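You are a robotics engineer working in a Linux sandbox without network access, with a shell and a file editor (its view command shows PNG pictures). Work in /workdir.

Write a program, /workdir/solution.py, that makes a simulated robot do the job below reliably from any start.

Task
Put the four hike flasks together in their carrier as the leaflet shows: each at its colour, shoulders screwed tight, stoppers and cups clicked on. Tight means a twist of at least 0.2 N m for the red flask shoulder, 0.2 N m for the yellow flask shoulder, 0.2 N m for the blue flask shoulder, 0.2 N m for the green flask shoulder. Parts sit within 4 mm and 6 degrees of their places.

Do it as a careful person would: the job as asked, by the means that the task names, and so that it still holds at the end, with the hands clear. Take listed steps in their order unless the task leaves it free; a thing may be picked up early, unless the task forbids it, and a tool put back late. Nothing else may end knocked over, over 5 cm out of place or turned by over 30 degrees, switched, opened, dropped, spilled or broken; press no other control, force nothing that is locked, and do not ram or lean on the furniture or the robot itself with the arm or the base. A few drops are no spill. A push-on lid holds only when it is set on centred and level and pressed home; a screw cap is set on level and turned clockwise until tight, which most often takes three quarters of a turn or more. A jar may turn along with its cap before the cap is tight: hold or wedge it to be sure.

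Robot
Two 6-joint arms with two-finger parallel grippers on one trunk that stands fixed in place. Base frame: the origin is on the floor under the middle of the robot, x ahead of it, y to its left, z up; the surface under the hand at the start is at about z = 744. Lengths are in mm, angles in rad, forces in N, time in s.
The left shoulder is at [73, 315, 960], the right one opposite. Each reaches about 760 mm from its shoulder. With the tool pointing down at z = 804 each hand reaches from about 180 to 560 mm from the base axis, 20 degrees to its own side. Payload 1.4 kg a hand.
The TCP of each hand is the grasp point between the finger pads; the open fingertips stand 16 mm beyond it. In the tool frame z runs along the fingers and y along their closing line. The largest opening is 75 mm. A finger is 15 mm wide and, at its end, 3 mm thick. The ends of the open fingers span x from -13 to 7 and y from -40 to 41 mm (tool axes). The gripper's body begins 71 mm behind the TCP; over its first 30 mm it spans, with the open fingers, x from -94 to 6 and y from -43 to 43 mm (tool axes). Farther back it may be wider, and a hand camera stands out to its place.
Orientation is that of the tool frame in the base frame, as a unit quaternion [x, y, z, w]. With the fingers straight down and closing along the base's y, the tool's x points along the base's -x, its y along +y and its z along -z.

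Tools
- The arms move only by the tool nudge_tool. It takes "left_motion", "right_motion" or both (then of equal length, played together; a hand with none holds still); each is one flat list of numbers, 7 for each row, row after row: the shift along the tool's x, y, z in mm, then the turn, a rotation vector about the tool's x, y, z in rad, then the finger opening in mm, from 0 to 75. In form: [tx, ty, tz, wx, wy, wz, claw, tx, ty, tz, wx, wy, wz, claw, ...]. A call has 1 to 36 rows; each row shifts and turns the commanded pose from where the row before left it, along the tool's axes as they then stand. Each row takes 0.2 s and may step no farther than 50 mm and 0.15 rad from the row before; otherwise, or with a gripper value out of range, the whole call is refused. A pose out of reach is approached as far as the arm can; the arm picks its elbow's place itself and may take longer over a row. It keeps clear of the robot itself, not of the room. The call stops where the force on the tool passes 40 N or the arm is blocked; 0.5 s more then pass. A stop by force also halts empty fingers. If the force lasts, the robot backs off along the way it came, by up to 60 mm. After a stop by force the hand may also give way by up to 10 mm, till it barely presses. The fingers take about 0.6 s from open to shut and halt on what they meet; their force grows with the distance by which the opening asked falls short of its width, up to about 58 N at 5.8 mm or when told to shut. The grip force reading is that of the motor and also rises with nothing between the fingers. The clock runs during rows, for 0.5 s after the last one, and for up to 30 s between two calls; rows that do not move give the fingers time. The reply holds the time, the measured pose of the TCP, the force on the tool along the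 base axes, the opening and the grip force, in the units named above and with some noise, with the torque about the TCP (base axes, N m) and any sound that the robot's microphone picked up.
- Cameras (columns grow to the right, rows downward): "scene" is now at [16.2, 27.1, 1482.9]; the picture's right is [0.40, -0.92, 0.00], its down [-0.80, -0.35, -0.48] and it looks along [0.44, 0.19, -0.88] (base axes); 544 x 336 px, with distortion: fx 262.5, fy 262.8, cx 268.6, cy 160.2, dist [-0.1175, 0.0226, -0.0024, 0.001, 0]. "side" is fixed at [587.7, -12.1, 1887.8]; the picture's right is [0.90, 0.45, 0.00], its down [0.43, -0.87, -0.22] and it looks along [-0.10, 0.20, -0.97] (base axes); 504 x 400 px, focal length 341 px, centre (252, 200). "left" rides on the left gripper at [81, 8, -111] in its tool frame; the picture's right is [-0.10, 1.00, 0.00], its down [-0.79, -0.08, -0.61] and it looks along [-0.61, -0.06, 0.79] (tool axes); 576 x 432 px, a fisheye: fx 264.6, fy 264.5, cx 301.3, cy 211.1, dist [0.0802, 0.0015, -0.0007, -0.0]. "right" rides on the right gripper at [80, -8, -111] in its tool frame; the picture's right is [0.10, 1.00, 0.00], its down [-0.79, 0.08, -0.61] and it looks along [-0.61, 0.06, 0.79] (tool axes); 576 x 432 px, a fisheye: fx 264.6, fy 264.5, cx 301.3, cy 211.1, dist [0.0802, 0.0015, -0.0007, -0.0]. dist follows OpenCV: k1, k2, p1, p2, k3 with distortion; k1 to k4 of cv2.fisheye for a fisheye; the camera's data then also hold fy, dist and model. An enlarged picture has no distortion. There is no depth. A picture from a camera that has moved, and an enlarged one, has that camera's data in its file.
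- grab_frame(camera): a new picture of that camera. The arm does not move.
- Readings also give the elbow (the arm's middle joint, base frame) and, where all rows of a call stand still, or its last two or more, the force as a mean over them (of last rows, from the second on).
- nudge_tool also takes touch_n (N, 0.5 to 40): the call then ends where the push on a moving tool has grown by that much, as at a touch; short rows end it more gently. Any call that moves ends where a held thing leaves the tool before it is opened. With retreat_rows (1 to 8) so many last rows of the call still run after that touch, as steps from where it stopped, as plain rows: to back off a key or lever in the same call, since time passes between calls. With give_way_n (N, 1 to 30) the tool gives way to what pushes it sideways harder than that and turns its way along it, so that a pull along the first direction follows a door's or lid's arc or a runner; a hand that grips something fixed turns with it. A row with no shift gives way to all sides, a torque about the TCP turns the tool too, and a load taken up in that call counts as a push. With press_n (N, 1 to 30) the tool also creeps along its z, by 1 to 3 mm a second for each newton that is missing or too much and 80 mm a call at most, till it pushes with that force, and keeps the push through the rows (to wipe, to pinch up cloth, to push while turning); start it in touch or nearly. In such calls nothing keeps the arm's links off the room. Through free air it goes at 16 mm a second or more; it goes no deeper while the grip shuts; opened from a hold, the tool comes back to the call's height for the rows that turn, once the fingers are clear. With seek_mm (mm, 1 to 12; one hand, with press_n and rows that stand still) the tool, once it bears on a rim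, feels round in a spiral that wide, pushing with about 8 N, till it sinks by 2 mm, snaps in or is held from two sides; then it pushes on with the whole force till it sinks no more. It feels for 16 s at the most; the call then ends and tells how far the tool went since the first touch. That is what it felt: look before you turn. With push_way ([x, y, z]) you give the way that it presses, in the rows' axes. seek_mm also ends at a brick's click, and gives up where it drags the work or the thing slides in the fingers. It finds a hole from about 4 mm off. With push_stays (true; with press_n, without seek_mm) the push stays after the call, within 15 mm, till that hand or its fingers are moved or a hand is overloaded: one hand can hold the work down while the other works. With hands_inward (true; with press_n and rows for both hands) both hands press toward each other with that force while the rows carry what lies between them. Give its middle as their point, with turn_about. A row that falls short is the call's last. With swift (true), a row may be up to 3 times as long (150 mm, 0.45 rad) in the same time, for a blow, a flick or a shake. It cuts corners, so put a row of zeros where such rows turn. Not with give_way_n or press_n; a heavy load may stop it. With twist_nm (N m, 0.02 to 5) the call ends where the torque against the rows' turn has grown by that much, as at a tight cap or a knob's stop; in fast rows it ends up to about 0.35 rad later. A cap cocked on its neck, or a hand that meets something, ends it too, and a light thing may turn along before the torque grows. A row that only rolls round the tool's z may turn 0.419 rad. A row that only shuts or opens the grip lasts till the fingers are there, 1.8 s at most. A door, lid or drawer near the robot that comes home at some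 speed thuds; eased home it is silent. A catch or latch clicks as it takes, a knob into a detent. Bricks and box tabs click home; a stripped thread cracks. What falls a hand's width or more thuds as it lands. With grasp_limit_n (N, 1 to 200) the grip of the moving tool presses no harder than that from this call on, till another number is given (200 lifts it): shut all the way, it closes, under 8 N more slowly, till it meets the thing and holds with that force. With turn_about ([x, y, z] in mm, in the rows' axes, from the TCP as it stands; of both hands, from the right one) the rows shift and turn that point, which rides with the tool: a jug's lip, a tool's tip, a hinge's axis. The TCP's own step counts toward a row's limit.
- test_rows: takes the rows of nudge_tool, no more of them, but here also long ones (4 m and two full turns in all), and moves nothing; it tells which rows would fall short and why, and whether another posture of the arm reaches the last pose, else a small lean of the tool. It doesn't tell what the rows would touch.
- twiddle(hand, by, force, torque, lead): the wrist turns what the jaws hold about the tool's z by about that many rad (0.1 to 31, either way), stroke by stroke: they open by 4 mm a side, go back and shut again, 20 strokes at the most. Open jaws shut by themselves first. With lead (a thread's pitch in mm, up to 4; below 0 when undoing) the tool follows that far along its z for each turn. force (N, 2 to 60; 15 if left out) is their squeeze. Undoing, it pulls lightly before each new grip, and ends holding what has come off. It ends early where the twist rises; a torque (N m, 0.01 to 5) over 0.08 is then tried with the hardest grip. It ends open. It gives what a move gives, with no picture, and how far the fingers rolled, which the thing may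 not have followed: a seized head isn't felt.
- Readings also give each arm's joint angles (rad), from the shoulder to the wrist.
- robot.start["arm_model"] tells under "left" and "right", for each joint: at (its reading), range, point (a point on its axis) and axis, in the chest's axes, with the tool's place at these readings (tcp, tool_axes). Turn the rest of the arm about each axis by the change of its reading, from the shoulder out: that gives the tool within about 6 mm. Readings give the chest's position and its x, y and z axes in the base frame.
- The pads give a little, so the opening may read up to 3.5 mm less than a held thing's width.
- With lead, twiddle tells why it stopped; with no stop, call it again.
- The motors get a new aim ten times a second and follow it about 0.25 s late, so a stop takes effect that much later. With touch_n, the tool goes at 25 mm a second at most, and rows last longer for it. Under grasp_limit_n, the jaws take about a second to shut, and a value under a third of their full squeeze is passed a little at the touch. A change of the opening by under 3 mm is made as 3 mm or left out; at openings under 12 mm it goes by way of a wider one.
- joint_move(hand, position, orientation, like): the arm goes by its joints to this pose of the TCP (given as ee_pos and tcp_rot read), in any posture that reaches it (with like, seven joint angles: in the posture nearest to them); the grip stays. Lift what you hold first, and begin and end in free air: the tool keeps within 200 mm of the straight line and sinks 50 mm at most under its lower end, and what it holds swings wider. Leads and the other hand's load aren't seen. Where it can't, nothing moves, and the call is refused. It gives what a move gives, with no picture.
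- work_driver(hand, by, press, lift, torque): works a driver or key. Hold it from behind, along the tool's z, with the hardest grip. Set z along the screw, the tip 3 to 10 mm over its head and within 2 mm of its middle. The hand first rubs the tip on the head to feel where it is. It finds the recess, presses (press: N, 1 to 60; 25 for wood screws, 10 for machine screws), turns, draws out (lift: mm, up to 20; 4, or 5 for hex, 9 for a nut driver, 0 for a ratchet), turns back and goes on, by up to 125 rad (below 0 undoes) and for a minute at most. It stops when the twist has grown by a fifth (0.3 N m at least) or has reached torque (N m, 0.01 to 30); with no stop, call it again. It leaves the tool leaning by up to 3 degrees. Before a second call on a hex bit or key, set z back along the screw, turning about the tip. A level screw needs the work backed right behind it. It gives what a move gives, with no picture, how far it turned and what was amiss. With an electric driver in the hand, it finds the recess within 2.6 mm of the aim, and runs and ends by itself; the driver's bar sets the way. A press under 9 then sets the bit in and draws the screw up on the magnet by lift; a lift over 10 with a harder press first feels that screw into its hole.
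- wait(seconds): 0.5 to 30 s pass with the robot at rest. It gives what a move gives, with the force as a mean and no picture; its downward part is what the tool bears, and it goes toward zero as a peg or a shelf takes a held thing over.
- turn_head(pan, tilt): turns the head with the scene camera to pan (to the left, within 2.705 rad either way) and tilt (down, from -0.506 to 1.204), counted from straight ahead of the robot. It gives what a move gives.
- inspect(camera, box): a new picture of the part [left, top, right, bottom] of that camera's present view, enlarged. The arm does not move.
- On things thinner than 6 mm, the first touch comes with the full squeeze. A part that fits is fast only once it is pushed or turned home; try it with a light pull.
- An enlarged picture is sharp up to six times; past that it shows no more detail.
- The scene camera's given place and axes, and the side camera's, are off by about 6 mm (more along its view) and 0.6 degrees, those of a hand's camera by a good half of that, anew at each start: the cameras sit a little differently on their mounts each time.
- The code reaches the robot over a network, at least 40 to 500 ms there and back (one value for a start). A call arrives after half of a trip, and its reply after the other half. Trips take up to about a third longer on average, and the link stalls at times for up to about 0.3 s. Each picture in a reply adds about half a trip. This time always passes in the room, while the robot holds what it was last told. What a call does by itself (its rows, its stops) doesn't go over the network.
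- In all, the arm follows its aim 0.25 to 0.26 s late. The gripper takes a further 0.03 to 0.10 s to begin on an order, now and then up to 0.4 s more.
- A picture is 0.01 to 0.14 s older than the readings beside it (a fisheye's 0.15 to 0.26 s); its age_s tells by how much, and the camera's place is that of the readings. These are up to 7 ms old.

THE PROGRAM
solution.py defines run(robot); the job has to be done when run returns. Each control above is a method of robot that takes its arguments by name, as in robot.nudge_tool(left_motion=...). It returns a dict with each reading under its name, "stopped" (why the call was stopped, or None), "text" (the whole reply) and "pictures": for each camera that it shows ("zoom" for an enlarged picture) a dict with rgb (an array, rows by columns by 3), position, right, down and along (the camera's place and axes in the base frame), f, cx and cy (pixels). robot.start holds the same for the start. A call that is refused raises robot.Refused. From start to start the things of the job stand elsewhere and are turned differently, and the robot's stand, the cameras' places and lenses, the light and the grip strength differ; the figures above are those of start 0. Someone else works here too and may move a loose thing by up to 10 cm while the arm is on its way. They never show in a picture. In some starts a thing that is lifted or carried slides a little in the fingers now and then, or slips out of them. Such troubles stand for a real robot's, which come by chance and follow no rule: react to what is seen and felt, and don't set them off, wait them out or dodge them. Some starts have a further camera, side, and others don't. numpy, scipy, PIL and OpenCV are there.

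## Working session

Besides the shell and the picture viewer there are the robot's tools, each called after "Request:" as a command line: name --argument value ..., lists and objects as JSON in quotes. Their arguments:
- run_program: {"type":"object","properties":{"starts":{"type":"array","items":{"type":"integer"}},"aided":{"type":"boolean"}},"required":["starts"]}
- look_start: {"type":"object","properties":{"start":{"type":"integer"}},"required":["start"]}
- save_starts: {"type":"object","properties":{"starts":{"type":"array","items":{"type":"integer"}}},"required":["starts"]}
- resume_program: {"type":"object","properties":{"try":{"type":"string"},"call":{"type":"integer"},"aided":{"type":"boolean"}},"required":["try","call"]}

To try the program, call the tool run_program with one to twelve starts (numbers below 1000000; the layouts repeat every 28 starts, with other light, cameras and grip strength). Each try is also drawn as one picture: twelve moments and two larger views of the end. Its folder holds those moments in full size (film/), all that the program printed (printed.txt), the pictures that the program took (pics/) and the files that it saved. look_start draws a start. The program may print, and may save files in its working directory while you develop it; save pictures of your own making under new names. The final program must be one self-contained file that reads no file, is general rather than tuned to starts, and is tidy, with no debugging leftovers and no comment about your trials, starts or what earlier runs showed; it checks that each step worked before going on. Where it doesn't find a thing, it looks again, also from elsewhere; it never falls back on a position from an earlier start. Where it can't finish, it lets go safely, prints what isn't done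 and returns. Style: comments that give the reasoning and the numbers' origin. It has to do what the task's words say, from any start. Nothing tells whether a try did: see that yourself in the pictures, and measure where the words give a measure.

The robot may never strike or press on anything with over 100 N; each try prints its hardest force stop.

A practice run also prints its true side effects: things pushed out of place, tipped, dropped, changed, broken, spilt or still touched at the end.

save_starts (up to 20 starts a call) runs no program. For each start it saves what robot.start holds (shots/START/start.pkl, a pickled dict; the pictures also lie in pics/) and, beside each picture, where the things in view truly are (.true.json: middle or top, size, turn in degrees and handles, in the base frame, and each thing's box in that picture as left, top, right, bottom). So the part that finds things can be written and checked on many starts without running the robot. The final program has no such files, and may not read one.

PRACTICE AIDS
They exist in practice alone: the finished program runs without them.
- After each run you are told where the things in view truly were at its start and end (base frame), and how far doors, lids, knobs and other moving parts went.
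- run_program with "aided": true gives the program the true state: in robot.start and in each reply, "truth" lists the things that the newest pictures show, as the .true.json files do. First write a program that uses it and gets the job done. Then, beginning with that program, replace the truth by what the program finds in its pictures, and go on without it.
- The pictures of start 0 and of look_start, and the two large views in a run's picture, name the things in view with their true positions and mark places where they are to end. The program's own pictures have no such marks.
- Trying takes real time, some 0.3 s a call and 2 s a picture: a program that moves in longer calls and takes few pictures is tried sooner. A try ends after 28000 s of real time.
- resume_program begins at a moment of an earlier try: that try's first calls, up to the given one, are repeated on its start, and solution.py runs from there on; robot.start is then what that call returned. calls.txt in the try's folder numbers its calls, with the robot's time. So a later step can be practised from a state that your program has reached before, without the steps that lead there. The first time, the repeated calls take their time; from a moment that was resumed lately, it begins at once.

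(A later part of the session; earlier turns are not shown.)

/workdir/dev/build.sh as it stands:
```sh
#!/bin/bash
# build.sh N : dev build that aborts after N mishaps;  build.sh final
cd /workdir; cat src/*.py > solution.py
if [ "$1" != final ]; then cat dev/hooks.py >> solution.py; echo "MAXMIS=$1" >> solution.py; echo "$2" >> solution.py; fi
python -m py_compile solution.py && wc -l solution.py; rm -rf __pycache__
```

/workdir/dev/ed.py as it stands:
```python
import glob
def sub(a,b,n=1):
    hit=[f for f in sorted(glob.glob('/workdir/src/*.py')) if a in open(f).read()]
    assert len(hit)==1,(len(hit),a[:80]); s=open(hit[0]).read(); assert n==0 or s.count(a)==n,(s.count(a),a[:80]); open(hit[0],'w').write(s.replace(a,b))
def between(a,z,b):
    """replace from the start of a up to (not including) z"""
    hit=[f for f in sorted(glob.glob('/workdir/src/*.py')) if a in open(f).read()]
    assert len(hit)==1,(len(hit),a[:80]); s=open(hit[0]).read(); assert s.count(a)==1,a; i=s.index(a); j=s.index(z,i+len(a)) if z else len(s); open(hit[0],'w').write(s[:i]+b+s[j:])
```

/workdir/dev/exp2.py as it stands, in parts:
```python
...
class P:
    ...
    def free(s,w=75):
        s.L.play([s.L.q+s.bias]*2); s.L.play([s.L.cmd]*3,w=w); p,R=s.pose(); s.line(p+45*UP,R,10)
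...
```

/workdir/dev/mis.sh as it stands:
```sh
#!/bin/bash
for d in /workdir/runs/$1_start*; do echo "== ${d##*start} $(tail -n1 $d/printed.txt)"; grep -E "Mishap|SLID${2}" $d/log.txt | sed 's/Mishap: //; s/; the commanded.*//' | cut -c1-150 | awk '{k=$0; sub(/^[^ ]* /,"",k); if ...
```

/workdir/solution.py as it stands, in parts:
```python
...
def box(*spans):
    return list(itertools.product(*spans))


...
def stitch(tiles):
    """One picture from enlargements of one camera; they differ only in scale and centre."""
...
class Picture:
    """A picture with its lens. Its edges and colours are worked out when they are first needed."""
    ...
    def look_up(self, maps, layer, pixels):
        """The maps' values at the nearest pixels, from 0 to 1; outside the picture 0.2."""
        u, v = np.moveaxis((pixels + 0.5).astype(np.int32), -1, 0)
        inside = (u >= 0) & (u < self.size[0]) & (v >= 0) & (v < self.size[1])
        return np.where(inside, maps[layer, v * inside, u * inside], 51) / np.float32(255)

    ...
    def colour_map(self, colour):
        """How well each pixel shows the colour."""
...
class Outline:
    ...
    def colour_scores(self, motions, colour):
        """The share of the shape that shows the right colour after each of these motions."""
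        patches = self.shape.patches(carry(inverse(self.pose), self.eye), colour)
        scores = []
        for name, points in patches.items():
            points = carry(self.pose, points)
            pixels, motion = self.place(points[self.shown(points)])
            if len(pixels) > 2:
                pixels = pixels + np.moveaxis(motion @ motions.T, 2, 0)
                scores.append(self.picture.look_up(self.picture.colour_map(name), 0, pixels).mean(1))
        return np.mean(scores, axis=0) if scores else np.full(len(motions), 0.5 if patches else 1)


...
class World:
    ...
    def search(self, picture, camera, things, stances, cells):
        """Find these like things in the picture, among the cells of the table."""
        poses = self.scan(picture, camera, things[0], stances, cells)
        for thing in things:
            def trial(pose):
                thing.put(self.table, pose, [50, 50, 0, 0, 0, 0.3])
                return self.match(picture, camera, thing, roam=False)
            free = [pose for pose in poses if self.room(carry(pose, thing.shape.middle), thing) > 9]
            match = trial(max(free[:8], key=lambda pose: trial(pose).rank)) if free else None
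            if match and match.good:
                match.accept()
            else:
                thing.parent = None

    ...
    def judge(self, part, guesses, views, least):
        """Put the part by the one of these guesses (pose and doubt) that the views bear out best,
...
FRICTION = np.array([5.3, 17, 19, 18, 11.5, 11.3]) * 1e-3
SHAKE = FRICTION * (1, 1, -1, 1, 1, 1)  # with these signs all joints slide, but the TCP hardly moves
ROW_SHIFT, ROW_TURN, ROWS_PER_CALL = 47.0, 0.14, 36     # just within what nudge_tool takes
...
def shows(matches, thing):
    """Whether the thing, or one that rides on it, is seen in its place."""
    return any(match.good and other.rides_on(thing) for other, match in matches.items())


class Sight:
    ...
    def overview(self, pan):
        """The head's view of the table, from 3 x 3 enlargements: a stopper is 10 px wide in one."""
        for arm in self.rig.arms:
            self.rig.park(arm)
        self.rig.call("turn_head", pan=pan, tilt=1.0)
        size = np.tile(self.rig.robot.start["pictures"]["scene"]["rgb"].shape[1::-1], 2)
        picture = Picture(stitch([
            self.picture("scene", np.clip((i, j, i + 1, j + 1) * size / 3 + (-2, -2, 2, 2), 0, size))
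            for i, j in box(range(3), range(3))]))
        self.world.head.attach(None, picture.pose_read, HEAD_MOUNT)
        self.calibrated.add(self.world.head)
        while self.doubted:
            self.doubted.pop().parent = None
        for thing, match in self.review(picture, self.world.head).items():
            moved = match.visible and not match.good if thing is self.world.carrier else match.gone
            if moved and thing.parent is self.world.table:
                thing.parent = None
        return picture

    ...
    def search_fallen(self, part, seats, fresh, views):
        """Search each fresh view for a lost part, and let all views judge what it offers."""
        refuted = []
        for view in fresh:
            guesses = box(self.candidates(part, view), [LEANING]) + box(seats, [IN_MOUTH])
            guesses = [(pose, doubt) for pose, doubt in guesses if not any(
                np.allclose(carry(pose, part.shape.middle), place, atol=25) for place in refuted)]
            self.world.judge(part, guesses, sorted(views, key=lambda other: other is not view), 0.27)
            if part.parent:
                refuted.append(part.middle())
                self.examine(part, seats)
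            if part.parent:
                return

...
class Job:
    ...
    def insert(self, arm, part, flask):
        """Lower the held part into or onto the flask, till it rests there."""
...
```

```bash
cd /workdir; python - <<'E'
import sys; sys.path.insert(0,'dev')
from ed import *
sub("""                scores.append(self.picture.look_up(self.picture.colour_map(name), 0, pixels).mean(1))
""","""                shows = self.picture.look_up(self.picture.colour_map(name), 0, pixels)
                scores.append(shows.mean(axis=1))
""")
sub("SHAKE = FRICTION * (1, 1, -1, 1, 1, 1)  # with these signs all joints slide, but the TCP hardly moves","SHAKE = FRICTION * (1, 1, -1, 1, 1, 1)  # so all joints slide, but the TCP hardly moves")
sub("""        picture = Picture(stitch([
            self.picture("scene", np.clip((i, j, i + 1, j + 1) * size / 3 + (-2, -2, 2, 2), 0, size))
            for i, j in box(range(3), range(3))]))
""","""        tiles = [np.clip((i, j, i + 1, j + 1) * size / 3 + (-2, -2, 2, 2), 0, size)
                 for i, j in box(range(3), range(3))]
        picture = Picture(stitch([self.picture("scene", tile) for tile in tiles]))
""")
sub("""            self.world.judge(part, guesses, sorted(views, key=lambda other: other is not view), 0.27)
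""","""            others = [other for other in views if other is not view]
            self.world.judge(part, guesses, [view] + others, 0.27)
""")
sub("""            def trial(pose):""","""            def fitted(pose):""")
sub("match = trial(max(free[:8], key=lambda pose: trial(pose).rank)) if free else None","match = fitted(max(free[:8], key=lambda pose: fitted(pose).rank)) if free else None")
sub("shows = self.picture.look_up(self.picture.colour_map(name), 0, pixels)\n                scores.append(shows.mean(axis=1))","tints = self.picture.look_up(self.picture.colour_map(name), 0, pixels)\n                scores.append(tints.mean(axis=1))")
E
dev/build.sh final; awk 'length>100{print FILENAME":"FNR": "length}' solution.py; grep -n -B3 -A2 "^# -----" solution.py | head -80; cat dev/p1.py | head -40; cat dev/load.py
```

```text
2056 solution.py
13-from scipy.spatial import ConvexHull
14-from scipy.spatial.transform import Rotation
15-
16:# ---------------------------------------------------------------------------- geometry
17-
18-UP = np.array([0.0, 0.0, 1.0])
--
74-    return np.arctan2(vector[1], vector[0])
75-
76-
77:# ---------------------------------------------------------------------------- kinematics
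78-
79-# Link lengths and joint ranges, from the robot's arm model. Joint 1 turns the arm's plane,
--
134-    return q, (needed - 0.15) / 3
135-
136-
137:# ---------------------------------------------------------------------------- shapes
138-
139-COLOURS = ("red", "yellow", "blue", "green")
--
336-PLATE = Faceted(box((-80, 160), (-430, 430), (700, 863)))  # the arms are mounted on it
337-
338-
339:# ---------------------------------------------------------------------------- pictures
340-
341-DIRECTIONS = 12   # edge directions that are told apart in a search
--
543-        return np.mean(scores, axis=0) if scores else np.full(len(motions), 0.5 if patches else 1)
544-
545-
546:# ---------------------------------------------------------------------------- what is where
547-
548-# Standard deviations of a pose: three shifts and three turns in its parent's axes.
--
938-        self.world.covariance = self.world.covariance - (less + less.T) / 2
939-
940-
941:# ---------------------------------------------------------------------------- moving an arm
942-
943-# Measured on the arms: each joint is a spring toward its aim, and dry friction leaves it short
--
1135-        self.go(arm, arm.joints_for(pose))
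1136-
1137-
1138:# ---------------------------------------------------------------------------- planning
1139-
1140-# The leaflet's steps. The pads hold a part at the height grip, give or take the leeway; a fallen
--
1393-        return best
1394-
1395-
1396:# ---------------------------------------------------------------------------- looking
1397-
1398-# Postures in which the arms are high, and out of the head's view and of each other's way.
--
1624-            raise Mishap(f"the {thing} is no longer where it was")
1625-
1626-
1627:# ---------------------------------------------------------------------------- the job
1628-
1629-IN_HAND = np.array([1.0, 0.4, 1.0, 0.006, 0.012, 0.006])  # doubt of a part just taken (tool axes)
# offline planning over the perceived layouts
exec(open('dev/load.py').read())
class R:
    Refused=KeyError
for s in map(int,sys.argv[1:]):
    R.start=pickle.load(open(f'shots/{s}/start.pkl','rb')); job=Job(R); w=job.world; z,P=pickle.load(open(f'dev/l{s}.pkl','rb'))
    w.table.attach(None,frame(place=z*UP),FIXED)
    for t,p in zip([w.carrier,w.leaflet]+w.parts,P): t.put(w.table,p,FIXED)
    job.table_edges=ConvexHull([t.pose()[:2,3] for t in w.known()]).equations; out=[]; t0=time.time()
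    def carry_out(m,flask):
        out.append('%s%s%.1f:%.0f'%('' if m.final else '*',m.arm.side[0],np.arccos(-m.tool[2,2]),m.cost))
        m.part.put(w.table,m.place,FIXED)
        if m.final: flask.parts.append(m.part)
        assert len(out)<60,out
    job.carry_out=carry_out; job.recover=lambda *a:None
    for k in STEPS:
        out.append('|')
        for _ in range(4): job.fit_one(k,0)
    print(s,'%.0fs'%(time.time()-t0),*out)
import glob,pickle,time,sys,os
os.environ.setdefault('OMP_NUM_THREADS','1'); os.environ.setdefault('OPENBLAS_NUM_THREADS','1')
for _f in sorted(glob.glob('/workdir/src/*.py')): exec(compile(open(_f).read(),_f,'exec'))
np.set_printoptions(precision=2,suppress=True,linewidth=170); cv2.setNumThreads(1)
def paint(pic,outs,s=1,labels=None):
    im=cv2.resize(pic.rgb[...,::-1],None,fx=s,fy=s,interpolation=cv2.INTER_CUBIC)
    for k,o in enumerate(outs):
        for u,v in (o.pixels+.5)*s-.5: cv2.circle(im,(int(round(u)),int(round(v))),1,(255,0,255),-1)
        if labels and len(o.pixels): cv2.putText(im,labels[k],tuple((o.pixels.mean(0)*s).astype(int)),0,.45,(255,255,0),1)
    return im
def grid(ims,n):
    h=max(i.shape[0] for i in ims); w=max(i.shape[1] for i in ims); ims=[np.pad(i,((0,h-i.shape[0]),(0,w-i.shape[1]),(0,0))) for i in ims]
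    while len(ims)%n: ims.append(0*ims[0])
    return np.vstack([np.hstack(ims[i:i+n]) for i in range(0,len(ims),n)])
def true_of(T,th):
    c=[t for t in T if t['name'].endswith(th.kind) and (th.colour not in COLOURS or t['name'].startswith(th.colour))]
    return min(c,key=lambda t:np.linalg.norm(t['centre']-th.middle())) if c else None
def replay(run,n):
    """world, picture and camera of the look at call n"""
    from PIL import Image
    W=World(); TH=[W.carrier,W.leaflet]+W.parts
    S=[s for s in pickle.load(open(run+'/snap.pkl','rb')) if s['side']]
    P=sorted([p for p in glob.glob(run+'/pics/*.png') if ('left' in p or 'right' in p) and not os.path.basename(p).startswith('000')],key=lambda p:(int(os.path.basename(p).split('_')[0]),p))
    s,p=next((s,p) for s,p in zip(S,P[-len(S):]) if s['n']==n)
    for side,(q,e,sh,w) in s['hands'].items():
        h=W.hands[side]; h.q=q; h.width=w; W.state[h.entries]=np.r_[e,np.zeros(6),sh]
    W.covariance*=1e-4; W.table.attach(None,frame(place=s['table']*UP),FIXED); h=W.hands[s['side']]
    for th,(pose,par) in zip(TH,s['things']):
        if par!='NoneType': th.put({'Hand':h,'Thing':W.carrier}.get(par,W.table),pose,np.r_[1,1,.3,.003,.003,.003])
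    h.camera.attach(h,s['cam'],FIXED)
    return W,Picture(dict(s['data'],rgb=np.array(Image.open(p).convert('RGB')))),h.camera,s
def load_pic(run,n,name):
    import json
    from PIL import Image
    d=json.load(open('%s/pics/%03d_%s.json'%(run,n,name))); d['rgb']=np.array(Image.open('%s/pics/%03d_%s.png'%(run,n,name)).convert('RGB')); return d
def snaps(run): return pickle.load(open(run+'/snap.pkl','rb'))
def world_of(s,P=(1,1,.3,.003,.003,.003)):
    W=World(); TH=[W.carrier,W.leaflet]+W.parts; set_hands(W,s)
    W.covariance*=1e-4; W.table.attach(None,frame(place=s['table']*UP),FIXED)
    for th,(pose,par) in zip(TH,s['things']):
        if par not in('NoneType','Hand'): th.put({'Thing':W.carrier}.get(par,W.table),pose,np.array(P))
    return W
def set_hands(W,s):
    for side,(q,e,sh,w) in s['hands'].items():
        h=W.hands[side]; h.q=q; h.width=w; W.state[h.entries]=np.r_[e,np.zeros(6),sh]
def view_of(W,run,s):
    set_hands(W,s)
    if s['side']:
        h=W.hands[s['side']]; h.camera.attach(h,s['cam'],np.r_[.5,.5,.5,.002,.002,.002]); return Picture(dict(s['data'],rgb=load_pic(run,pic_no(run,s),s['side'])['rgb'])),h.camera
    N=pic_no(run,s); W.head.attach(None,s['cam'],np.r_[.5,.5,.5,.0005,.0005,.0005]); return Picture(stitch([load_pic(run,k,'zoom') for k in N])),W.head
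def pic_no(run,s):
    S=[x['n'] for x in snaps(run) if x['side']==s['side']]; i=S.index(s['n'])
    P=sorted(int(os.path.basename(p).split('_')[0]) for p in glob.glob(run+'/pics/*_%s.png'%(s['side'] or 'zoom'))); P=[p for p in P if p]
    return P[i] if s['side'] else P[9*i:9*i+9]
```

```bash
cd /workdir; dev/build.sh 8 "MAXREAL=4000; only('green'); drops(shoulder=1); SEED=5"
```

```text
2184 solution.py
```

Request:
run_program --starts '[2,4,8,11]' --aided true

```text
start 2: the program ran to its end; ended at 1127 s after 449 calls; force stops 0; side effects: none; picture: runs/042_start2/film.png
truly, at the start (base frame, mm): flask carrier middle [557.0, 217.0, 767.0], turned -95.0 degrees; red flask case middle [529.0, 473.0, 809.0], turned -173.0 degrees; flask liner middle [434.0, -285.0, 820.0], turned 62.0 degrees; yellow flask case middle [689.0, 380.0, 809.0], turned -173.0 degrees; flask liner middle [675.0, -194.0, 820.0], turned -131.0 degrees; blue flask case middle [722.0, 535.0, 809.0], turned -7.0 degrees; flask liner middle [678.0, -102.0, 820.0], turned -148.0 degrees; green flask case middle [509.0, 587.0, 809.0], turned -143.0 degrees; flask liner middle [680.0, 57.0, 820.0], turned -153.0 degrees; red flask shoulder middle [383.0, 551.0, 767.0], turned -107.0 degrees; flask stopper middle [462.0, 351.0, 762.0], turned -102.0 degrees; red flask cup middle [328.0, -98.0, 770.0], turned 106.0 degrees; yellow flask shoulder middle [360.0, 300.0, 767.0], turned 146.0 degrees; flask stopper middle [448.0, 298.0, 762.0], turned -74.0 degrees; yellow flask cup middle [456.0, -39.0, 770.0], turned -129.0 degrees; blue flask shoulder middle [528.0, 726.0, 767.0], turned 138.0 degrees
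truly, at the end (base frame, mm): flask carrier middle [557.0, 217.0, 767.0], turned -95.0 degrees; red flask case middle [529.0, 473.0, 809.0], turned -173.0 degrees; flask liner middle [556.0, 97.0, 832.0], turned 24.0 degrees; yellow flask case middle [689.0, 380.0, 809.0], turned -173.0 degrees; flask liner middle [675.0, -194.0, 820.0], turned -131.0 degrees; blue flask case middle [722.0, 535.0, 809.0], turned -7.0 degrees; flask liner middle [678.0, -102.0, 820.0], turned -148.0 degrees; green flask case middle [556.0, 97.0, 816.0], turned 109.0 degrees; flask liner middle [680.0, 57.0, 820.0], turned -153.0 degrees; red flask shoulder middle [383.0, 551.0, 767.0], turned -107.0 degrees; flask stopper middle [462.0, 351.0, 762.0], turned -102.0 degrees; red flask cup middle [328.0, -98.0, 770.0], turned 106.0 degrees; yellow flask shoulder middle [360.0, 300.0, 767.0], turned 146.0 degrees; flask stopper middle [448.0, 298.0, 762.0], turned -74.0 degrees; yellow flask cup middle [456.0, -39.0, 770.0], turned -129.0 degrees; blue flask shoulder middle [528.0, 726.0, 767.0], turned 138.0 degrees
[5] mishaps 2 real 897 cpu 125 MB 882 1 1 2

start 4: the program ran to its end; ended at 1260 s after 549 calls; force stops 0; side effects: none; picture: runs/042_start4/film.png
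truly, at the start (base frame, mm): flask carrier middle [538.0, 193.0, 765.0], turned -95.0 degrees; red flask case middle [391.0, 705.0, 807.0], turned 124.0 degrees; flask liner middle [633.0, 28.0, 818.0], turned 144.0 degrees; yellow flask case middle [656.0, 300.0, 807.0], turned 67.0 degrees; flask liner middle [493.0, -166.0, 818.0], turned 94.0 degrees; blue flask case middle [628.0, 645.0, 807.0], turned -108.0 degrees; flask liner middle [636.0, 120.0, 818.0], turned 32.0 degrees; green flask case middle [563.0, 456.0, 807.0], turned -93.0 degrees; flask liner middle [395.0, -84.0, 818.0], turned 83.0 degrees; red flask shoulder middle [365.0, 477.0, 765.0], turned -72.0 degrees; flask stopper middle [440.0, 288.0, 760.0], turned -71.0 degrees; red flask cup middle [321.0, -175.0, 768.0], turned -92.0 degrees; yellow flask shoulder middle [337.0, 241.0, 765.0], turned -77.0 degrees; flask stopper middle [449.0, 221.0, 760.0], turned 24.0 degrees; yellow flask cup middle [301.0, -82.0, 768.0], turned -65.0 degrees; blue flask shoulder middle [517.0, 599.0, 765.0], turned -112.0 degrees
truly, at the end (base frame, mm): flask carrier middle [538.0, 193.0, 765.0], turned -95.0 degrees; red flask case middle [391.0, 705.0, 807.0], turned 124.0 degrees; flask liner middle [633.0, 28.0, 818.0], turned 144.0 degrees; yellow flask case middle [656.0, 300.0, 807.0], turned 67.0 degrees; flask liner middle [493.0, -166.0, 818.0], turned 94.0 degrees; blue flask case middle [628.0, 645.0, 807.0], turned -108.0 degrees; flask liner middle [636.0, 120.0, 818.0], turned 32.0 degrees; green flask case middle [537.0, 73.0, 814.0], turned 145.0 degrees; flask liner middle [536.0, 73.0, 830.0], turned 23.0 degrees; red flask shoulder middle [365.0, 477.0, 765.0], turned -72.0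 degrees; flask stopper middle [536.0, 73.0, 904.0], turned -112.0 degrees; red flask cup middle [321.0, -175.0, 768.0], turned -92.0 degrees; yellow flask shoulder middle [337.0, 241.0, 765.0], turned -77.0 degrees; flask stopper middle [450.0, 223.0, 760.0], turned 51.0 degrees; yellow flask cup middle [301.0, -82.0, 768.0], turned -65.0 degrees; blue flask shoulder middle [517.0, 599.0, 765.0], turned -112.0 degrees
[5] mishaps 1 real 1293 cpu 476 MB 1039 1 1 2

start 8: the program ran to its end; ended at 1031 s after 430 calls; force stops 0; side effects: none; picture: runs/042_start8/film.png
truly, at the start (base frame, mm): flask carrier middle [501.0, 144.0, 766.0], turned -94.0 degrees; red flask case middle [562.0, 397.0, 809.0], turned -58.0 degrees; flask liner middle [625.0, -232.0, 819.0], turned 104.0 degrees; yellow flask case middle [518.0, 546.0, 809.0], turned -94.0 degrees; flask liner middle [546.0, -152.0, 819.0], turned -131.0 degrees; blue flask case middle [678.0, 410.0, 809.0], turned -76.0 degrees; flask liner middle [614.0, 17.0, 819.0], turned 12.0 degrees; green flask case middle [622.0, 238.0, 809.0], turned 134.0 degrees; flask liner middle [510.0, -293.0, 819.0], turned 37.0 degrees; red flask shoulder middle [339.0, 423.0, 766.0], turned 148.0 degrees; flask stopper middle [411.0, 280.0, 761.0], turned -109.0 degrees; red flask cup middle [369.0, -252.0, 770.0], turned -55.0 degrees; yellow flask shoulder middle [298.0, 198.0, 766.0], turned -112.0 degrees; flask stopper middle [397.0, 214.0, 761.0], turned -81.0 degrees; yellow flask cup middle [436.0, -123.0, 770.0], turned 75.0 degrees; blue flask shoulder middle [359.0, 618.0, 766.0], turned -50.0 degrees
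truly, at the end (base frame, mm): flask carrier middle [501.0, 144.0, 766.0], turned -94.0 degrees; red flask case middle [562.0, 397.0, 809.0], turned -58.0 degrees; flask liner middle [625.0, -232.0, 819.0], turned 104.0 degrees; yellow flask case middle [518.0, 546.0, 809.0], turned -94.0 degrees; flask liner middle [546.0, -152.0, 819.0], turned -131.0 degrees; blue flask case middle [678.0, 410.0, 809.0], turned -76.0 degrees; flask liner middle [614.0, 17.0, 819.0], turned 12.0 degrees; green flask case middle [501.0, 25.0, 816.0], turned 14.0 degrees; flask liner middle [501.0, 24.0, 831.0], turned -14.0 degrees; red flask shoulder middle [339.0, 423.0, 766.0], turned 148.0 degrees; flask stopper middle [411.0, 280.0, 761.0], turned -109.0 degrees; red flask cup middle [369.0, -252.0, 770.0], turned -55.0 degrees; yellow flask shoulder middle [298.0, 198.0, 766.0], turned -112.0 degrees; flask stopper middle [397.0, 214.0, 761.0], turned -81.0 degrees; yellow flask cup middle [436.0, -123.0, 770.0], turned 75.0 degrees; blue flask shoulder middle [359.0, 618.0, 766.0], turned -50.0 degrees
[5] mishaps 3 real 844 cpu 118 MB 803 1 1 2

start 11: the program ran to its end; ended at 906 s after 411 calls; force stops 0; side effects: none; picture: runs/042_start11/film.png
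truly, at the start (base frame, mm): flask carrier middle [564.0, 183.0, 761.0], turned -94.0 degrees; red flask case middle [532.0, 427.0, 803.0], turned -112.0 degrees; flask liner middle [654.0, -99.0, 814.0], turned 138.0 degrees; yellow flask case middle [686.0, 232.0, 803.0], turned 124.0 degrees; flask liner middle [513.0, -95.0, 814.0], turned 133.0 degrees; blue flask case middle [465.0, 535.0, 803.0], turned -61.0 degrees; flask liner middle [449.0, -315.0, 814.0], turned -75.0 degrees; green flask case middle [745.0, 436.0, 803.0], turned 117.0 degrees; flask liner middle [773.0, -224.0, 814.0], turned -130.0 degrees; red flask shoulder middle [367.0, 520.0, 761.0], turned 110.0 degrees; flask stopper middle [448.0, 277.0, 756.0], turned -95.0 degrees; red flask cup middle [386.0, -225.0, 764.0], turned 27.0 degrees; yellow flask shoulder middle [345.0, 274.0, 761.0], turned -50.0 degrees; flask stopper middle [466.0, 207.0, 756.0], turned -8.0 degrees; yellow flask cup middle [408.0, -72.0, 764.0], turned -93.0 degrees; blue flask shoulder middle [496.0, 666.0, 761.0], turned -24.0 degrees
truly, at the end (base frame, mm): flask carrier middle [564.0, 183.0, 761.0], turned -94.0 degrees; red flask case middle [532.0, 427.0, 803.0], turned -112.0 degrees; flask liner middle [654.0, -99.0, 814.0], turned 138.0 degrees; yellow flask case middle [686.0, 232.0, 803.0], turned 124.0 degrees; flask liner middle [566.0, 63.0, 826.0], turned 67.0 degrees; blue flask case middle [465.0, 535.0, 803.0], turned -61.0 degrees; flask liner middle [449.0, -315.0, 814.0], turned -75.0 degrees; green flask case middle [566.0, 63.0, 810.0], turned 2.0 degrees; flask liner middle [773.0, -224.0, 814.0], turned -130.0 degrees; red flask shoulder middle [367.0, 520.0, 761.0], turned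 110.0 degrees; flask stopper middle [566.0, 63.0, 900.0], turned -107.0 degrees; red flask cup middle [386.0, -225.0, 764.0], turned 27.0 degrees; yellow flask shoulder middle [345.0, 274.0, 761.0], turned -50.0 degrees; flask stopper middle [466.0, 207.0, 756.0], turned -8.0 degrees; yellow flask cup middle [408.0, -72.0, 764.0], turned -93.0 degrees; blue flask shoulder middle [496.0, 666.0, 761.0], turned -24.0 degrees
[5] mishaps 1 real 781 cpu 113 MB 843 1 1 2
```

```bash
cd /workdir; dev/mis.sh 042; grep -h tightened runs/042_*/log.txt; dev/build.sh final; cp solution.py /tmp/final_v1.py
```

```text
== 11 [5] mishaps 1 real 781 cpu 113 MB 843 1 1 2
125/281 the left arm dropped it.
== 2 [5] mishaps 2 real 897 cpu 125 MB 882 1 1 2
109/290 the liner does not sit right.
148/373 the left arm dropped it.
== 4 [5] mishaps 1 real 1293 cpu 476 MB 1039 1 1 2
120/270 the left arm dropped it.
== 8 [5] mishaps 3 real 844 cpu 118 MB 803 1 1 2
73/175 the green case does not sit right.
146/350 the left arm dropped it.
358/881 the stopper did not click.
326/722 The green shoulder is tightened with 0.56 N m.
360/906 The green shoulder is tightened with 0.48 N m.
477/1110 The green shoulder is tightened with 0.46 N m.
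324/788 The green shoulder is tightened with 0.52 N m.
2056 solution.py
```

```bash
cd /workdir; grep -B16 -A14 "does not sit right" runs/042_start2/log.txt | cut -c1-200; echo ======; grep -B16 -A12 "does not sit right" runs/042_start8/log.txt | cut -c1-200; echo =====; grep -B22 -A22 "did not click" runs/042_start8/log.txt | cut -c1-200
```

```text
85/224   settle x1 [ 1.2 -0.4  1.5] [ 0. -2. -0.  1. -2.  1.]
86/224   look 8/8 liner est[ 433. -284.  820.] err[-0.6  1.3  0.5] tilt 0.0/0
87/227   closed 31.2 pad in part [  2.1  -0.  139.7] liner est[ 433. -284.  820.] err[-0.6  1.9  0.4] tilt 0.0/0
91/236   look 11/11 liner:0.86 liner est[549.  88. 976.] err[-0.4 -1.6  0.4] tilt 3.0/2
92/236   look 11/11 liner:0.91 liner est[549.  88. 976.] err[-0.2 -1.7  0.2] tilt 3.1/2
96/251   settle x3 [-0.5  0.7 -3.8] [  2. -11. -14. -16.   0.  -0.]
97/251   look 11/11 liner:0.79 liner est[553.  96. 955.] err[-0.2 -0.2 -0. ] tilt 1.2/1
99/259   settle x2 [-0.1  0.3 -0.6] [  1. -18. -23. -13.  -2.   3.]
100/259   look 11/11 liner:0.78 liner est[555.  96. 961.] err[-0.5 -0.7 -0.3] tilt 0.2/0
100/259   lined liner TRUE rel well [  0.    0.  134.2] tilt 0
102/270   TRUE MOVE (7, 'green flask case') [556.0, 97.0, 816.0] -> [552.0, 94.0, 819.0] 6
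102/270   push 4 [ 11.  102.6] TRUE rel well [ -4.   -3.  107.2] tilt 1
103/274   TRUE MOVE (7, 'green flask case') [552.0, 94.0, 819.0] -> [554.0, 97.0, 817.0] 0
105/284   push 4 [3.5 1.6] TRUE rel well [-1.   0.   5.2] tilt 1
105/284   inserted [3.5 1.6] TRUE rel well [-1.   0.   5.2] tilt 1
109/290   look 11/13 liner est[554.  96. 837.] err[-0.6 -0.2  5.1] tilt 0.1/0
109/290 Mishap: the liner does not sit right.
123/304   look 22/22 liner est[554.  95. 833.] err[-1.4 -1.2  0.8] tilt 0.1/0
123/304 MOVE liner -> green left tilt 0.7 cost 2.5 real 270
127/322   look 8/9 liner est[553.  95. 832.] err[-1.9 -1.1  0.4] tilt 0.1/0
128/326   settle x1 [1.9 0.6 6.8] [-2. -5. -8.  4. -1. -2.]
130/332   settle x1 [-0.6 -0.7  1.5] [-2. -3. -6. -1. -5. -1.]
131/332   look 7/8 liner est[552.  96. 832.] err[-3.4  0.4  0.3] tilt 0.4/0
132/335   closed 30.8 pad in part [  1.   -0.4 138.2] liner est[551.  96. 832.] err[-3.6 -0.4  0.3] tilt 0.4/0
136/341   look 8/9 liner est[555.  94. 831.] err[-0.  -1.9 -1.3] tilt 0.1/0
136/341 DONE liner TRUE rel well [0.  0.  5.2] tilt 0
136/341 MOVE green shoulder -> green left tilt 0.6 cost 6.0 real 289
139/348   look 12/13 green shoulder est[418. 435. 768.]  tilt 0.0
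140/353   settle x1 [ 2.8 -0.3  1.9] [ 2. -3.  1. -2. -3.  3.]
143/363   settle x2 [-0.8 -0.1 -1.6] [ 0. -4. -5. -2. -1.  3.]
144/363   look 7/9 green shoulder est[419. 435. 768.]  tilt 0.0
======
46/110   look 19/19
49/116   look 8/9
49/116 MOVE green case -> green left tilt 0.6 cost 1.0 real 118
52/124   look 6/7 green case est[623. 238. 808.] err[ 1.5 -0.2 -0.8] tilt 0.0/0
53/128   settle x1 [-1.7  0.5 -3.7] [-1. -3. -5. -1.  1.  3.]
55/134   settle x1 [ 0.9 -0.4  0. ] [-1. -6. -0. -2.  0.  4.]
56/134   look 5/6 green case est[623. 238. 808.] err[ 1.4 -0.4 -0.8] tilt 0.0/0
57/136   closed 59.2 pad in part [ 1.7  0.3 97.3] green case est[624. 239. 808.] err[ 1.6 -0.3 -0.7] tilt 0.1/0
61/143   look 7/8 green case:0.79 green case est[498.  27. 872.] err[ 0.2 -1.3 -0.6] tilt 1.6/2
62/143   look 7/8 green case:0.82 green case est[498.  27. 872.] err[ 0.1 -1.3 -0.5] tilt 1.6/2
65/154   settle x2 [ 0.1 -0.2  0.1] [ -1. -10.  -7.  -9.  -1.  -0.]
66/154   look 7/8 green case:0.78 green case est[503.  24. 858.] err[ 0.6 -0.5  0. ] tilt 0.1/0
66/154   lined case TRUE rel well [-0.6  0.4 42.4] tilt 0
69/169   push 4 [ 1.3 -0.5] TRUE rel well [ 0.4 -0.6  0.4] tilt 0
69/169   inserted [ 1.3 -0.5] TRUE rel well [ 0.4 -0.6  0.4] tilt 0
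73/175   look 7/8 green case est[503.  24. 818.] err[-0.2  1.   2.1] tilt 0.1/0
73/175 Mishap: the green case does not sit right.
88/193   look 22/22 green case est[503.  23. 818.] err[-0.2  0.2  1.8] tilt 0.1/0
88/193 MOVE green case -> green left tilt 0.5 cost 1.0 real 175
92/209   look 9/10 green case est[502.  25. 818.] err[-1.3  1.6  1.6] tilt 0.1/0
93/214   settle x1 [2.4 0.1 0.6] [ -3.  -8. -12.   3.   1.   0.]
95/220   settle x1 [ 0.9 -1.2  3.4] [-2. -4. -7.  1. -0.  0.]
96/220   look 7/8 green case est[502.  25. 817.] err[-1.2  1.6  1.1] tilt 0.1/0
97/222   closed 59.2 pad in part [  1.6  -1.9 101.2] green case est[502.  25. 817.] err[-0.8  1.8  1.1] tilt 0.3/0
101/228   look 10/11 green case est[502.  24. 817.] err[-0.5  0.7  0.8] tilt 0.0/0
101/228 DONE green case TRUE rel well [0.  0.  0.4] tilt 0
101/228 MOVE liner -> green right tilt 0.7 cost 2.4 real 195
107/246   look 5/6 liner est[ 509. -293.  819.] err[-0.5  0.   0.5] tilt 0.0/0
108/251   settle x1 [-1.8 -0.6 -2.5] [ 2.  0. -7.  3.  1. -0.]
=====
328/794   look 11/13 green shoulder est[502.  24. 884.]  tilt 0.1
328/794 DONE green shoulder 
328/794 MOVE stopper -> green left tilt 0.5 cost 1.6 real 617
331/804   look 9/9 stopper est[391.  26. 760.]  tilt 0.0
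332/808   settle x1 [ 0.1 -2.6  2. ] [ 1. -7. -2. -2. -0.  3.]
334/814   settle x1 [ 0.1 -0.6  0.2] [ 2. -7. -1. -1. -0.  0.]
335/814   look 7/7 stopper est[391.  26. 760.]  tilt 0.0
336/817   closed 30.1 pad in part [-0.2  0.  27. ] stopper est[391.  25. 760.]  tilt 0.1
340/824   look 9/9 stopper:0.69 stopper est[502.  26. 960.]  tilt 0.4
341/824   look 7/9 stopper:0.71 stopper est[502.  25. 960.]  tilt 0.5
344/835   settle x2 [-0.7  0.8 -2.3] [ 1. -7. -5. -1.  2. -0.]
345/835   look 9/9 stopper:0.80 stopper est[500.  28. 927.]  tilt 0.8
346/839   settle x1 [ 0.7  0.9 -2. ] [ -2. -12.  -3.  -3.  -0.  -0.]
347/839   look 8/8 stopper:0.79 stopper est[502.  27. 928.]  tilt 0.4
347/839   lined stopper 
350/855   push 4 [2.7 1. ] 
350/855   inserted [2.7 1. ] 
351/859   push 12 [ 4.8 -1.1] 
352/863   push 19 [ 6.5 -3.4] 
353/867   push 25 [ 8.4 -6.7] 
354/870   push 30 [ 10.3 -12.7] 
355/874   push 34 [ 10.5 -14.2] 
358/881 Mishap: the stopper did not click.
373/897   look 21/21 stopper est[501.  25. 905.]  tilt 0.0
373/897 MOVE stopper -> green left tilt 0.5 cost 1.6 real 715
377/914   look 10/11 stopper est[501.  24. 905.]  tilt 0.1
378/919   settle x1 [ 0.4 -0.6  3. ] [-3. -6. -4.  0. -2. -1.]
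381/928   settle x2 [ 0.1 -0.1 -0.2] [ 1. -6. -4.  1. -2. -0.]
382/928   look 9/10 stopper est[501.  25. 905.]  tilt 0.1
383/931   closed 31.0 pad in part [-0.4  0.1 26.4] stopper est[501.  23. 905.]  tilt 0.0
384/935   push 12 [ 2.3 -2.8] 
385/938   TEXT nudge_tool ['heard: snap']
385/938   push 19 [ 4.4 -6.3] 
389/944   look 11/11 stopper est[501.  24. 903.]  tilt 0.0
389/944 DONE stopper 
389/944 MOVE green cup -> green left tilt 0.5 cost 1.7 real 747
392/950   look 10/10 green cup est[338. 107. 768.]  tilt 0.0
393/955   settle x1 [0.6 1.2 0.3] [-1. -3. -7.  2. -0. -1.]
395/961   settle x1 [0.4 0.4 0. ] [-1. -3. -6.  1.  3.  0.]
396/961   look 7/7 green cup est[338. 107. 768.]  tilt 0.0
397/964   closed 56.1 pad in part [ 0.  -0.  29.8] green cup est[339. 108. 768.]  tilt 0.2
401/971   look 10/11 green cup:0.88 green cup est[499.  25. 984.]  tilt 0.8
402/971   look 10/11 green cup:0.85 green cup est[499.  25. 985.]  tilt 1.0
404/978   settle x1 [-1.2 -0.2 -3.5] [-1. -9. -5. -3. -3.  0.]
405/978   look 10/10 green cup:0.89 green cup est[498.  24. 950.]  tilt 1.0
```

Request:
run_program --starts '[14,15,16,17,18]'

```text
start 14: the program ran to its end; ended at 5049 s after 2336 calls; force stops 0; side effects: none; picture: runs/043_start14/film.png
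truly, at the start (base frame, mm): flask carrier middle [627.0, 33.0, 761.0], turned -105.0 degrees; red flask case middle [542.0, 502.0, 804.0], turned 140.0 degrees; flask liner middle [598.0, -187.0, 814.0], turned 117.0 degrees; yellow flask case middle [514.0, 367.0, 804.0], turned -13.0 degrees; flask liner middle [683.0, -203.0, 814.0], turned 69.0 degrees; blue flask case middle [759.0, 508.0, 804.0], turned -22.0 degrees; flask liner middle [326.0, -377.0, 814.0], turned -8.0 degrees; green flask case middle [607.0, 334.0, 804.0], turned -73.0 degrees; flask liner middle [359.0, -234.0, 814.0], turned 113.0 degrees; red flask shoulder middle [422.0, 421.0, 761.0], turned -4.0 degrees; flask stopper middle [465.0, 179.0, 756.0], turned -84.0 degrees; red flask cup middle [479.0, -316.0, 765.0], turned 10.0 degrees; yellow flask shoulder middle [388.0, 187.0, 761.0], turned 71.0 degrees; flask stopper middle [524.0, 174.0, 756.0], turned -86.0 degrees; yellow flask cup middle [481.0, -198.0, 765.0], turned 14.0 degrees; blue flask shoulder middle [443.0, 545.0, 761.0], turned 66.0 degrees
truly, at the end (base frame, mm): flask carrier middle [627.0, 33.0, 761.0], turned -106.0 degrees; red flask case middle [668.0, 146.0, 811.0], turned 15.0 degrees; flask liner middle [604.0, -85.0, 826.0], turned 10.0 degrees; yellow flask case middle [647.0, 68.0, 811.0], turned -12.0 degrees; flask liner middle [669.0, 146.0, 826.0], turned 37.0 degrees; blue flask case middle [625.0, -9.0, 811.0], turned -74.0 degrees; flask liner middle [647.0, 68.0, 826.0], turned 82.0 degrees; green flask case middle [604.0, -85.0, 811.0], turned 131.0 degrees; flask liner middle [626.0, -10.0, 826.0], turned 136.0 degrees; red flask shoulder middle [668.0, 146.0, 881.0], turned -132.0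 degrees; flask stopper middle [465.0, 179.0, 756.0], turned -84.0 degrees; red flask cup middle [479.0, -316.0, 765.0], turned 10.0 degrees; yellow flask shoulder middle [647.0, 68.0, 881.0], turned 74.0 degrees; flask stopper middle [524.0, 174.0, 756.0], turned -86.0 degrees; yellow flask cup middle [481.0, -198.0, 765.0], turned 14.0 degrees; blue flask shoulder middle [443.0, 545.0, 761.0], turned 66.0 degrees
The red shoulder is tightened with 0.50 N m.
The green shoulder is tightened with 0.44 N m.
Mishap: the yellow shoulder is no longer where it was.
Mishap: the left arm stopped in row 16 (left hand): the arm was blocked; the commanded pose is now the measured one.
Mishap: the left arm stopped in row 16 (left hand): the arm was blocked; the commanded pose is now the measured one.
Mishap: the left arm stopped in row 11 (left hand): the arm was blocked; the commanded pose is now the measured one.
Mishap: the left arm stopped in row 12 (left hand): the arm was blocked; the commanded pose is now the measured one.
Mishap: the left arm does not get to [636.  67. 875.].
Mishap: the left arm stopped in row 12 (left hand): the arm was blocked; the commanded pose is now the measured one.
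The red flask still lacks: stopper, cup.
The yellow flask still lacks: shoulder, stopper, cup.
The blue flask still lacks: shoulder, stopper, cup.
The green flask still lacks: stopper, cup.

start 15: the program ran to its end; ended at 3988 s after 1468 calls; force stops 0; side effects: none; picture: runs/043_start15/film.png
truly, at the start (base frame, mm): flask carrier middle [632.0, 204.0, 762.0], turned -91.0 degrees; red flask case middle [750.0, 306.0, 804.0], turned -36.0 degrees; flask liner middle [703.0, -187.0, 815.0], turned -85.0 degrees; yellow flask case middle [525.0, 531.0, 804.0], turned 79.0 degrees; flask liner middle [510.0, -119.0, 815.0], turned 168.0 degrees; blue flask case middle [672.0, 657.0, 804.0], turned 19.0 degrees; flask liner middle [591.0, -13.0, 815.0], turned 70.0 degrees; green flask case middle [717.0, 494.0, 804.0], turned -156.0 degrees; flask liner middle [456.0, -263.0, 815.0], turned -89.0 degrees; red flask shoulder middle [441.0, 494.0, 762.0], turned 2.0 degrees; flask stopper middle [497.0, 310.0, 757.0], turned -89.0 degrees; red flask cup middle [424.0, -134.0, 765.0], turned -99.0 degrees; yellow flask shoulder middle [409.0, 294.0, 762.0], turned -107.0 degrees; flask stopper middle [485.0, 246.0, 757.0], turned 162.0 degrees; yellow flask cup middle [420.0, -46.0, 765.0], turned -109.0 degrees; blue flask shoulder middle [527.0, 662.0, 762.0], turned 14.0 degrees
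truly, at the end (base frame, mm): flask carrier middle [631.0, 204.0, 762.0], turned -92.0 degrees; red flask case middle [644.0, 322.0, 811.0], turned -148.0 degrees; flask liner middle [642.0, 244.0, 827.0], turned -116.0 degrees; yellow flask case middle [642.0, 244.0, 811.0], turned -34.0 degrees; flask liner middle [637.0, 84.0, 827.0], turned -68.0 degrees; blue flask case middle [640.0, 163.0, 811.0], turned -130.0 degrees; flask liner middle [640.0, 163.0, 827.0], turned -38.0 degrees; green flask case middle [637.0, 84.0, 811.0], turned -102.0 degrees; flask liner middle [643.0, 323.0, 827.0], turned -82.0 degrees; red flask shoulder middle [644.0, 322.0, 882.0], turned -98.0 degrees; flask stopper middle [640.0, 163.0, 901.0], turned -86.0 degrees; red flask cup middle [644.0, 322.0, 903.0], turned -47.0 degrees; yellow flask shoulder middle [642.0, 244.0, 882.0], turned 157.0 degrees; flask stopper middle [642.0, 244.0, 901.0], turned 177.0 degrees; yellow flask cup middle [642.0, 244.0, 903.0], turned -61.0 degrees; blue flask shoulder middle [640.0, 163.0, 882.0], turned -161.0 degrees
Mishap: the left arm stopped in row 6 (left hand): the held thing left the tool; the commanded pose is now the measured one.
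The red shoulder is tightened with 0.37 N m.
The blue shoulder is tightened with 0.47 N m.
Mishap: the yellow shoulder is no longer where it was.
The yellow shoulder is tightened with 0.45 N m.
Mishap: the left arm does not get to [627.  79. 885.].
The green shoulder is tightened with 0.46 N m.
The red flask is done.
The yellow flask is done.
The blue flask is done.
The green flask is done.

start 16: the program ran to its end; ended at 2497 s after 922 calls; force stops 0; side effects: none; picture: runs/043_start16/film.png
truly, at the start (base frame, mm): flask carrier middle [546.0, 352.0, 763.0], turned 87.0 degrees; red flask case middle [619.0, 781.0, 805.0], turned -143.0 degrees; flask liner middle [611.0, -189.0, 816.0], turned -87.0 degrees; yellow flask case middle [461.0, 600.0, 805.0], turned 146.0 degrees; flask liner middle [444.0, 149.0, 816.0], turned -91.0 degrees; blue flask case middle [459.0, 737.0, 805.0], turned -71.0 degrees; flask liner middle [567.0, 6.0, 816.0], turned -92.0 degrees; green flask case middle [617.0, 625.0, 805.0], turned -178.0 degrees; flask liner middle [562.0, -96.0, 816.0], turned -180.0 degrees; red flask shoulder middle [250.0, 582.0, 763.0], turned -54.0 degrees; flask stopper middle [414.0, 455.0, 758.0], turned -72.0 degrees; red flask cup middle [353.0, -100.0, 766.0], turned 129.0 degrees; yellow flask shoulder middle [291.0, 303.0, 763.0], turned -106.0 degrees; flask stopper middle [408.0, 377.0, 758.0], turned 109.0 degrees; yellow flask cup middle [298.0, -4.0, 766.0], turned 42.0 degrees; blue flask shoulder middle [330.0, 746.0, 763.0], turned -70.0 degrees
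truly, at the end (base frame, mm): flask carrier middle [545.0, 352.0, 763.0], turned 87.0 degrees; red flask case middle [527.0, 233.0, 812.0], turned -77.0 degrees; flask liner middle [531.0, 313.0, 828.0], turned -145.0 degrees; yellow flask case middle [532.0, 313.0, 812.0], turned -51.0 degrees; flask liner middle [542.0, 472.0, 828.0], turned 156.0 degrees; blue flask case middle [537.0, 393.0, 812.0], turned 152.0 degrees; flask liner middle [537.0, 393.0, 828.0], turned 176.0 degrees; green flask case middle [542.0, 472.0, 812.0], turned -54.0 degrees; flask liner middle [527.0, 233.0, 828.0], turned 34.0 degrees; red flask shoulder middle [527.0, 233.0, 883.0], turned 77.0 degrees; red flask cup middle [527.0, 233.0, 903.0], turned 136.0 degrees; yellow flask shoulder middle [532.0, 313.0, 883.0], turned 19.0 degrees; flask stopper middle [527.0, 233.0, 902.0], turned 99.0 degrees; yellow flask cup middle [532.0, 313.0, 903.0], turned 167.0 degrees; blue flask shoulder middle [537.0, 393.0, 883.0], turned 81.0 degrees; flask stopper middle [531.0, 313.0, 902.0], turned 71.0 degrees
The red shoulder is tightened with 0.40 N m.
The blue shoulder is tightened with 0.41 N m.
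The green shoulder is tightened with 0.45 N m.
The yellow shoulder is tightened with 0.44 N m.
The red flask still lacks: cup.
The yellow flask still lacks: cup.
The blue flask still lacks: cup.
The green flask still lacks: cup.

start 17: the program ran to its end; ended at 2579 s after 961 calls; force stops 0; side effects: none; picture: runs/043_start17/film.png
truly, at the start (base frame, mm): flask carrier middle [516.0, 206.0, 753.0], turned -86.0 degrees; red flask case middle [543.0, 521.0, 796.0], turned -97.0 degrees; flask liner middle [626.0, 223.0, 806.0], turned 138.0 degrees; yellow flask case middle [379.0, 527.0, 796.0], turned 71.0 degrees; flask liner middle [487.0, -135.0, 806.0], turned 117.0 degrees; blue flask case middle [585.0, 657.0, 796.0], turned -82.0 degrees; flask liner middle [525.0, -46.0, 806.0], turned 31.0 degrees; green flask case middle [464.0, 705.0, 796.0], turned -36.0 degrees; flask liner middle [322.0, -74.0, 806.0], turned 10.0 degrees; red flask shoulder middle [281.0, 455.0, 753.0], turned 84.0 degrees; flask stopper middle [415.0, 304.0, 748.0], turned -72.0 degrees; red flask cup middle [488.0, -271.0, 757.0], turned -171.0 degrees; yellow flask shoulder middle [319.0, 213.0, 753.0], turned -7.0 degrees; flask stopper middle [423.0, 224.0, 748.0], turned -77.0 degrees; yellow flask cup middle [389.0, -175.0, 757.0], turned 132.0 degrees; blue flask shoulder middle [348.0, 674.0, 753.0], turned 141.0 degrees
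truly, at the end (base frame, mm): flask carrier middle [515.0, 205.0, 753.0], turned -86.0 degrees; red flask case middle [516.0, 327.0, 803.0], turned 35.0 degrees; flask liner middle [528.0, 168.0, 818.0], turned -73.0 degrees; yellow flask case middle [522.0, 247.0, 803.0], turned -65.0 degrees; flask liner middle [517.0, 327.0, 818.0], turned -1.0 degrees; blue flask case middle [528.0, 167.0, 803.0], turned 13.0 degrees; flask liner middle [522.0, 247.0, 818.0], turned -60.0 degrees; green flask case middle [534.0, 87.0, 803.0], turned 154.0 degrees; flask liner middle [533.0, 87.0, 818.0], turned -55.0 degrees; red flask shoulder middle [516.0, 327.0, 873.0], turned -162.0 degrees; flask stopper middle [533.0, 87.0, 892.0], turned -118.0 degrees; red flask cup middle [516.0, 327.0, 894.0], turned -151.0 degrees; yellow flask shoulder middle [522.0, 247.0, 873.0], turned -90.0 degrees; flask stopper middle [522.0, 247.0, 892.0], turned -112.0 degrees; yellow flask cup middle [522.0, 247.0, 894.0], turned 144.0 degrees; blue flask shoulder middle [528.0, 167.0, 873.0], turned -110.0 degrees
The red shoulder is tightened with 0.59 N m.
The blue shoulder is tightened with 0.48 N m.
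The yellow shoulder is tightened with 0.58 N m.
The green shoulder is tightened with 0.59 N m.
The red flask is done.
The yellow flask is done.
The blue flask is done.
The green flask is done.

start 18: the program ran to its end; ended at 2808 s after 996 calls; force stops 0; side effects: none; picture: runs/043_start18/film.png
truly, at the start (base frame, mm): flask carrier middle [486.0, 237.0, 762.0], turned -83.0 degrees; red flask case middle [353.0, 675.0, 805.0], turned 23.0 degrees; flask liner middle [622.0, -138.0, 815.0], turned -88.0 degrees; yellow flask case middle [522.0, 482.0, 805.0], turned 97.0 degrees; flask liner middle [516.0, -66.0, 815.0], turned -145.0 degrees; blue flask case middle [316.0, 783.0, 805.0], turned 144.0 degrees; flask liner middle [540.0, 22.0, 815.0], turned 150.0 degrees; green flask case middle [569.0, 669.0, 805.0], turned 95.0 degrees; flask liner middle [492.0, -163.0, 815.0], turned -167.0 degrees; red flask shoulder middle [428.0, 550.0, 762.0], turned 14.0 degrees; flask stopper middle [337.0, 371.0, 757.0], turned -110.0 degrees; red flask cup middle [388.0, -207.0, 766.0], turned 171.0 degrees; yellow flask shoulder middle [289.0, 283.0, 762.0], turned 16.0 degrees; flask stopper middle [362.0, 271.0, 757.0], turned -81.0 degrees; yellow flask cup middle [369.0, 20.0, 766.0], turned 25.0 degrees; blue flask shoulder middle [236.0, 597.0, 762.0], turned 152.0 degrees
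truly, at the end (base frame, mm): flask carrier middle [485.0, 237.0, 762.0], turned -83.0 degrees; red flask case middle [480.0, 358.0, 812.0], turned 175.0 degrees; flask liner middle [479.0, 358.0, 827.0], turned 163.0 degrees; yellow flask case middle [490.0, 278.0, 812.0], turned -81.0 degrees; flask liner middle [499.0, 200.0, 827.0], turned 51.0 degrees; blue flask case middle [500.0, 200.0, 812.0], turned -90.0 degrees; flask liner middle [510.0, 120.0, 827.0], turned -24.0 degrees; green flask case middle [510.0, 119.0, 812.0], turned -165.0 degrees; flask liner middle [490.0, 277.0, 827.0], turned 140.0 degrees; red flask shoulder middle [480.0, 358.0, 883.0], turned 157.0 degrees; flask stopper middle [510.0, 120.0, 902.0], turned 165.0 degrees; red flask cup middle [480.0, 358.0, 903.0], turned 175.0 degrees; yellow flask shoulder middle [490.0, 278.0, 883.0], turned -72.0 degrees; yellow flask cup middle [490.0, 278.0, 903.0], turned 1.0 degrees; blue flask shoulder middle [500.0, 200.0, 883.0], turned -95.0 degrees; flask stopper middle [490.0, 277.0, 902.0], turned -110.0 degrees
Mishap: the left arm stopped in row 7 (left hand): the held thing left the tool; the commanded pose is now the measured one.
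The red shoulder is tightened with 0.53 N m.
The blue shoulder is tightened with 0.45 N m.
The yellow shoulder is tightened with 0.48 N m.
The green shoulder is tightened with 0.31 N m.
The red flask is done.
The yellow flask is done.
The blue flask is done.
The green flask is done.
```

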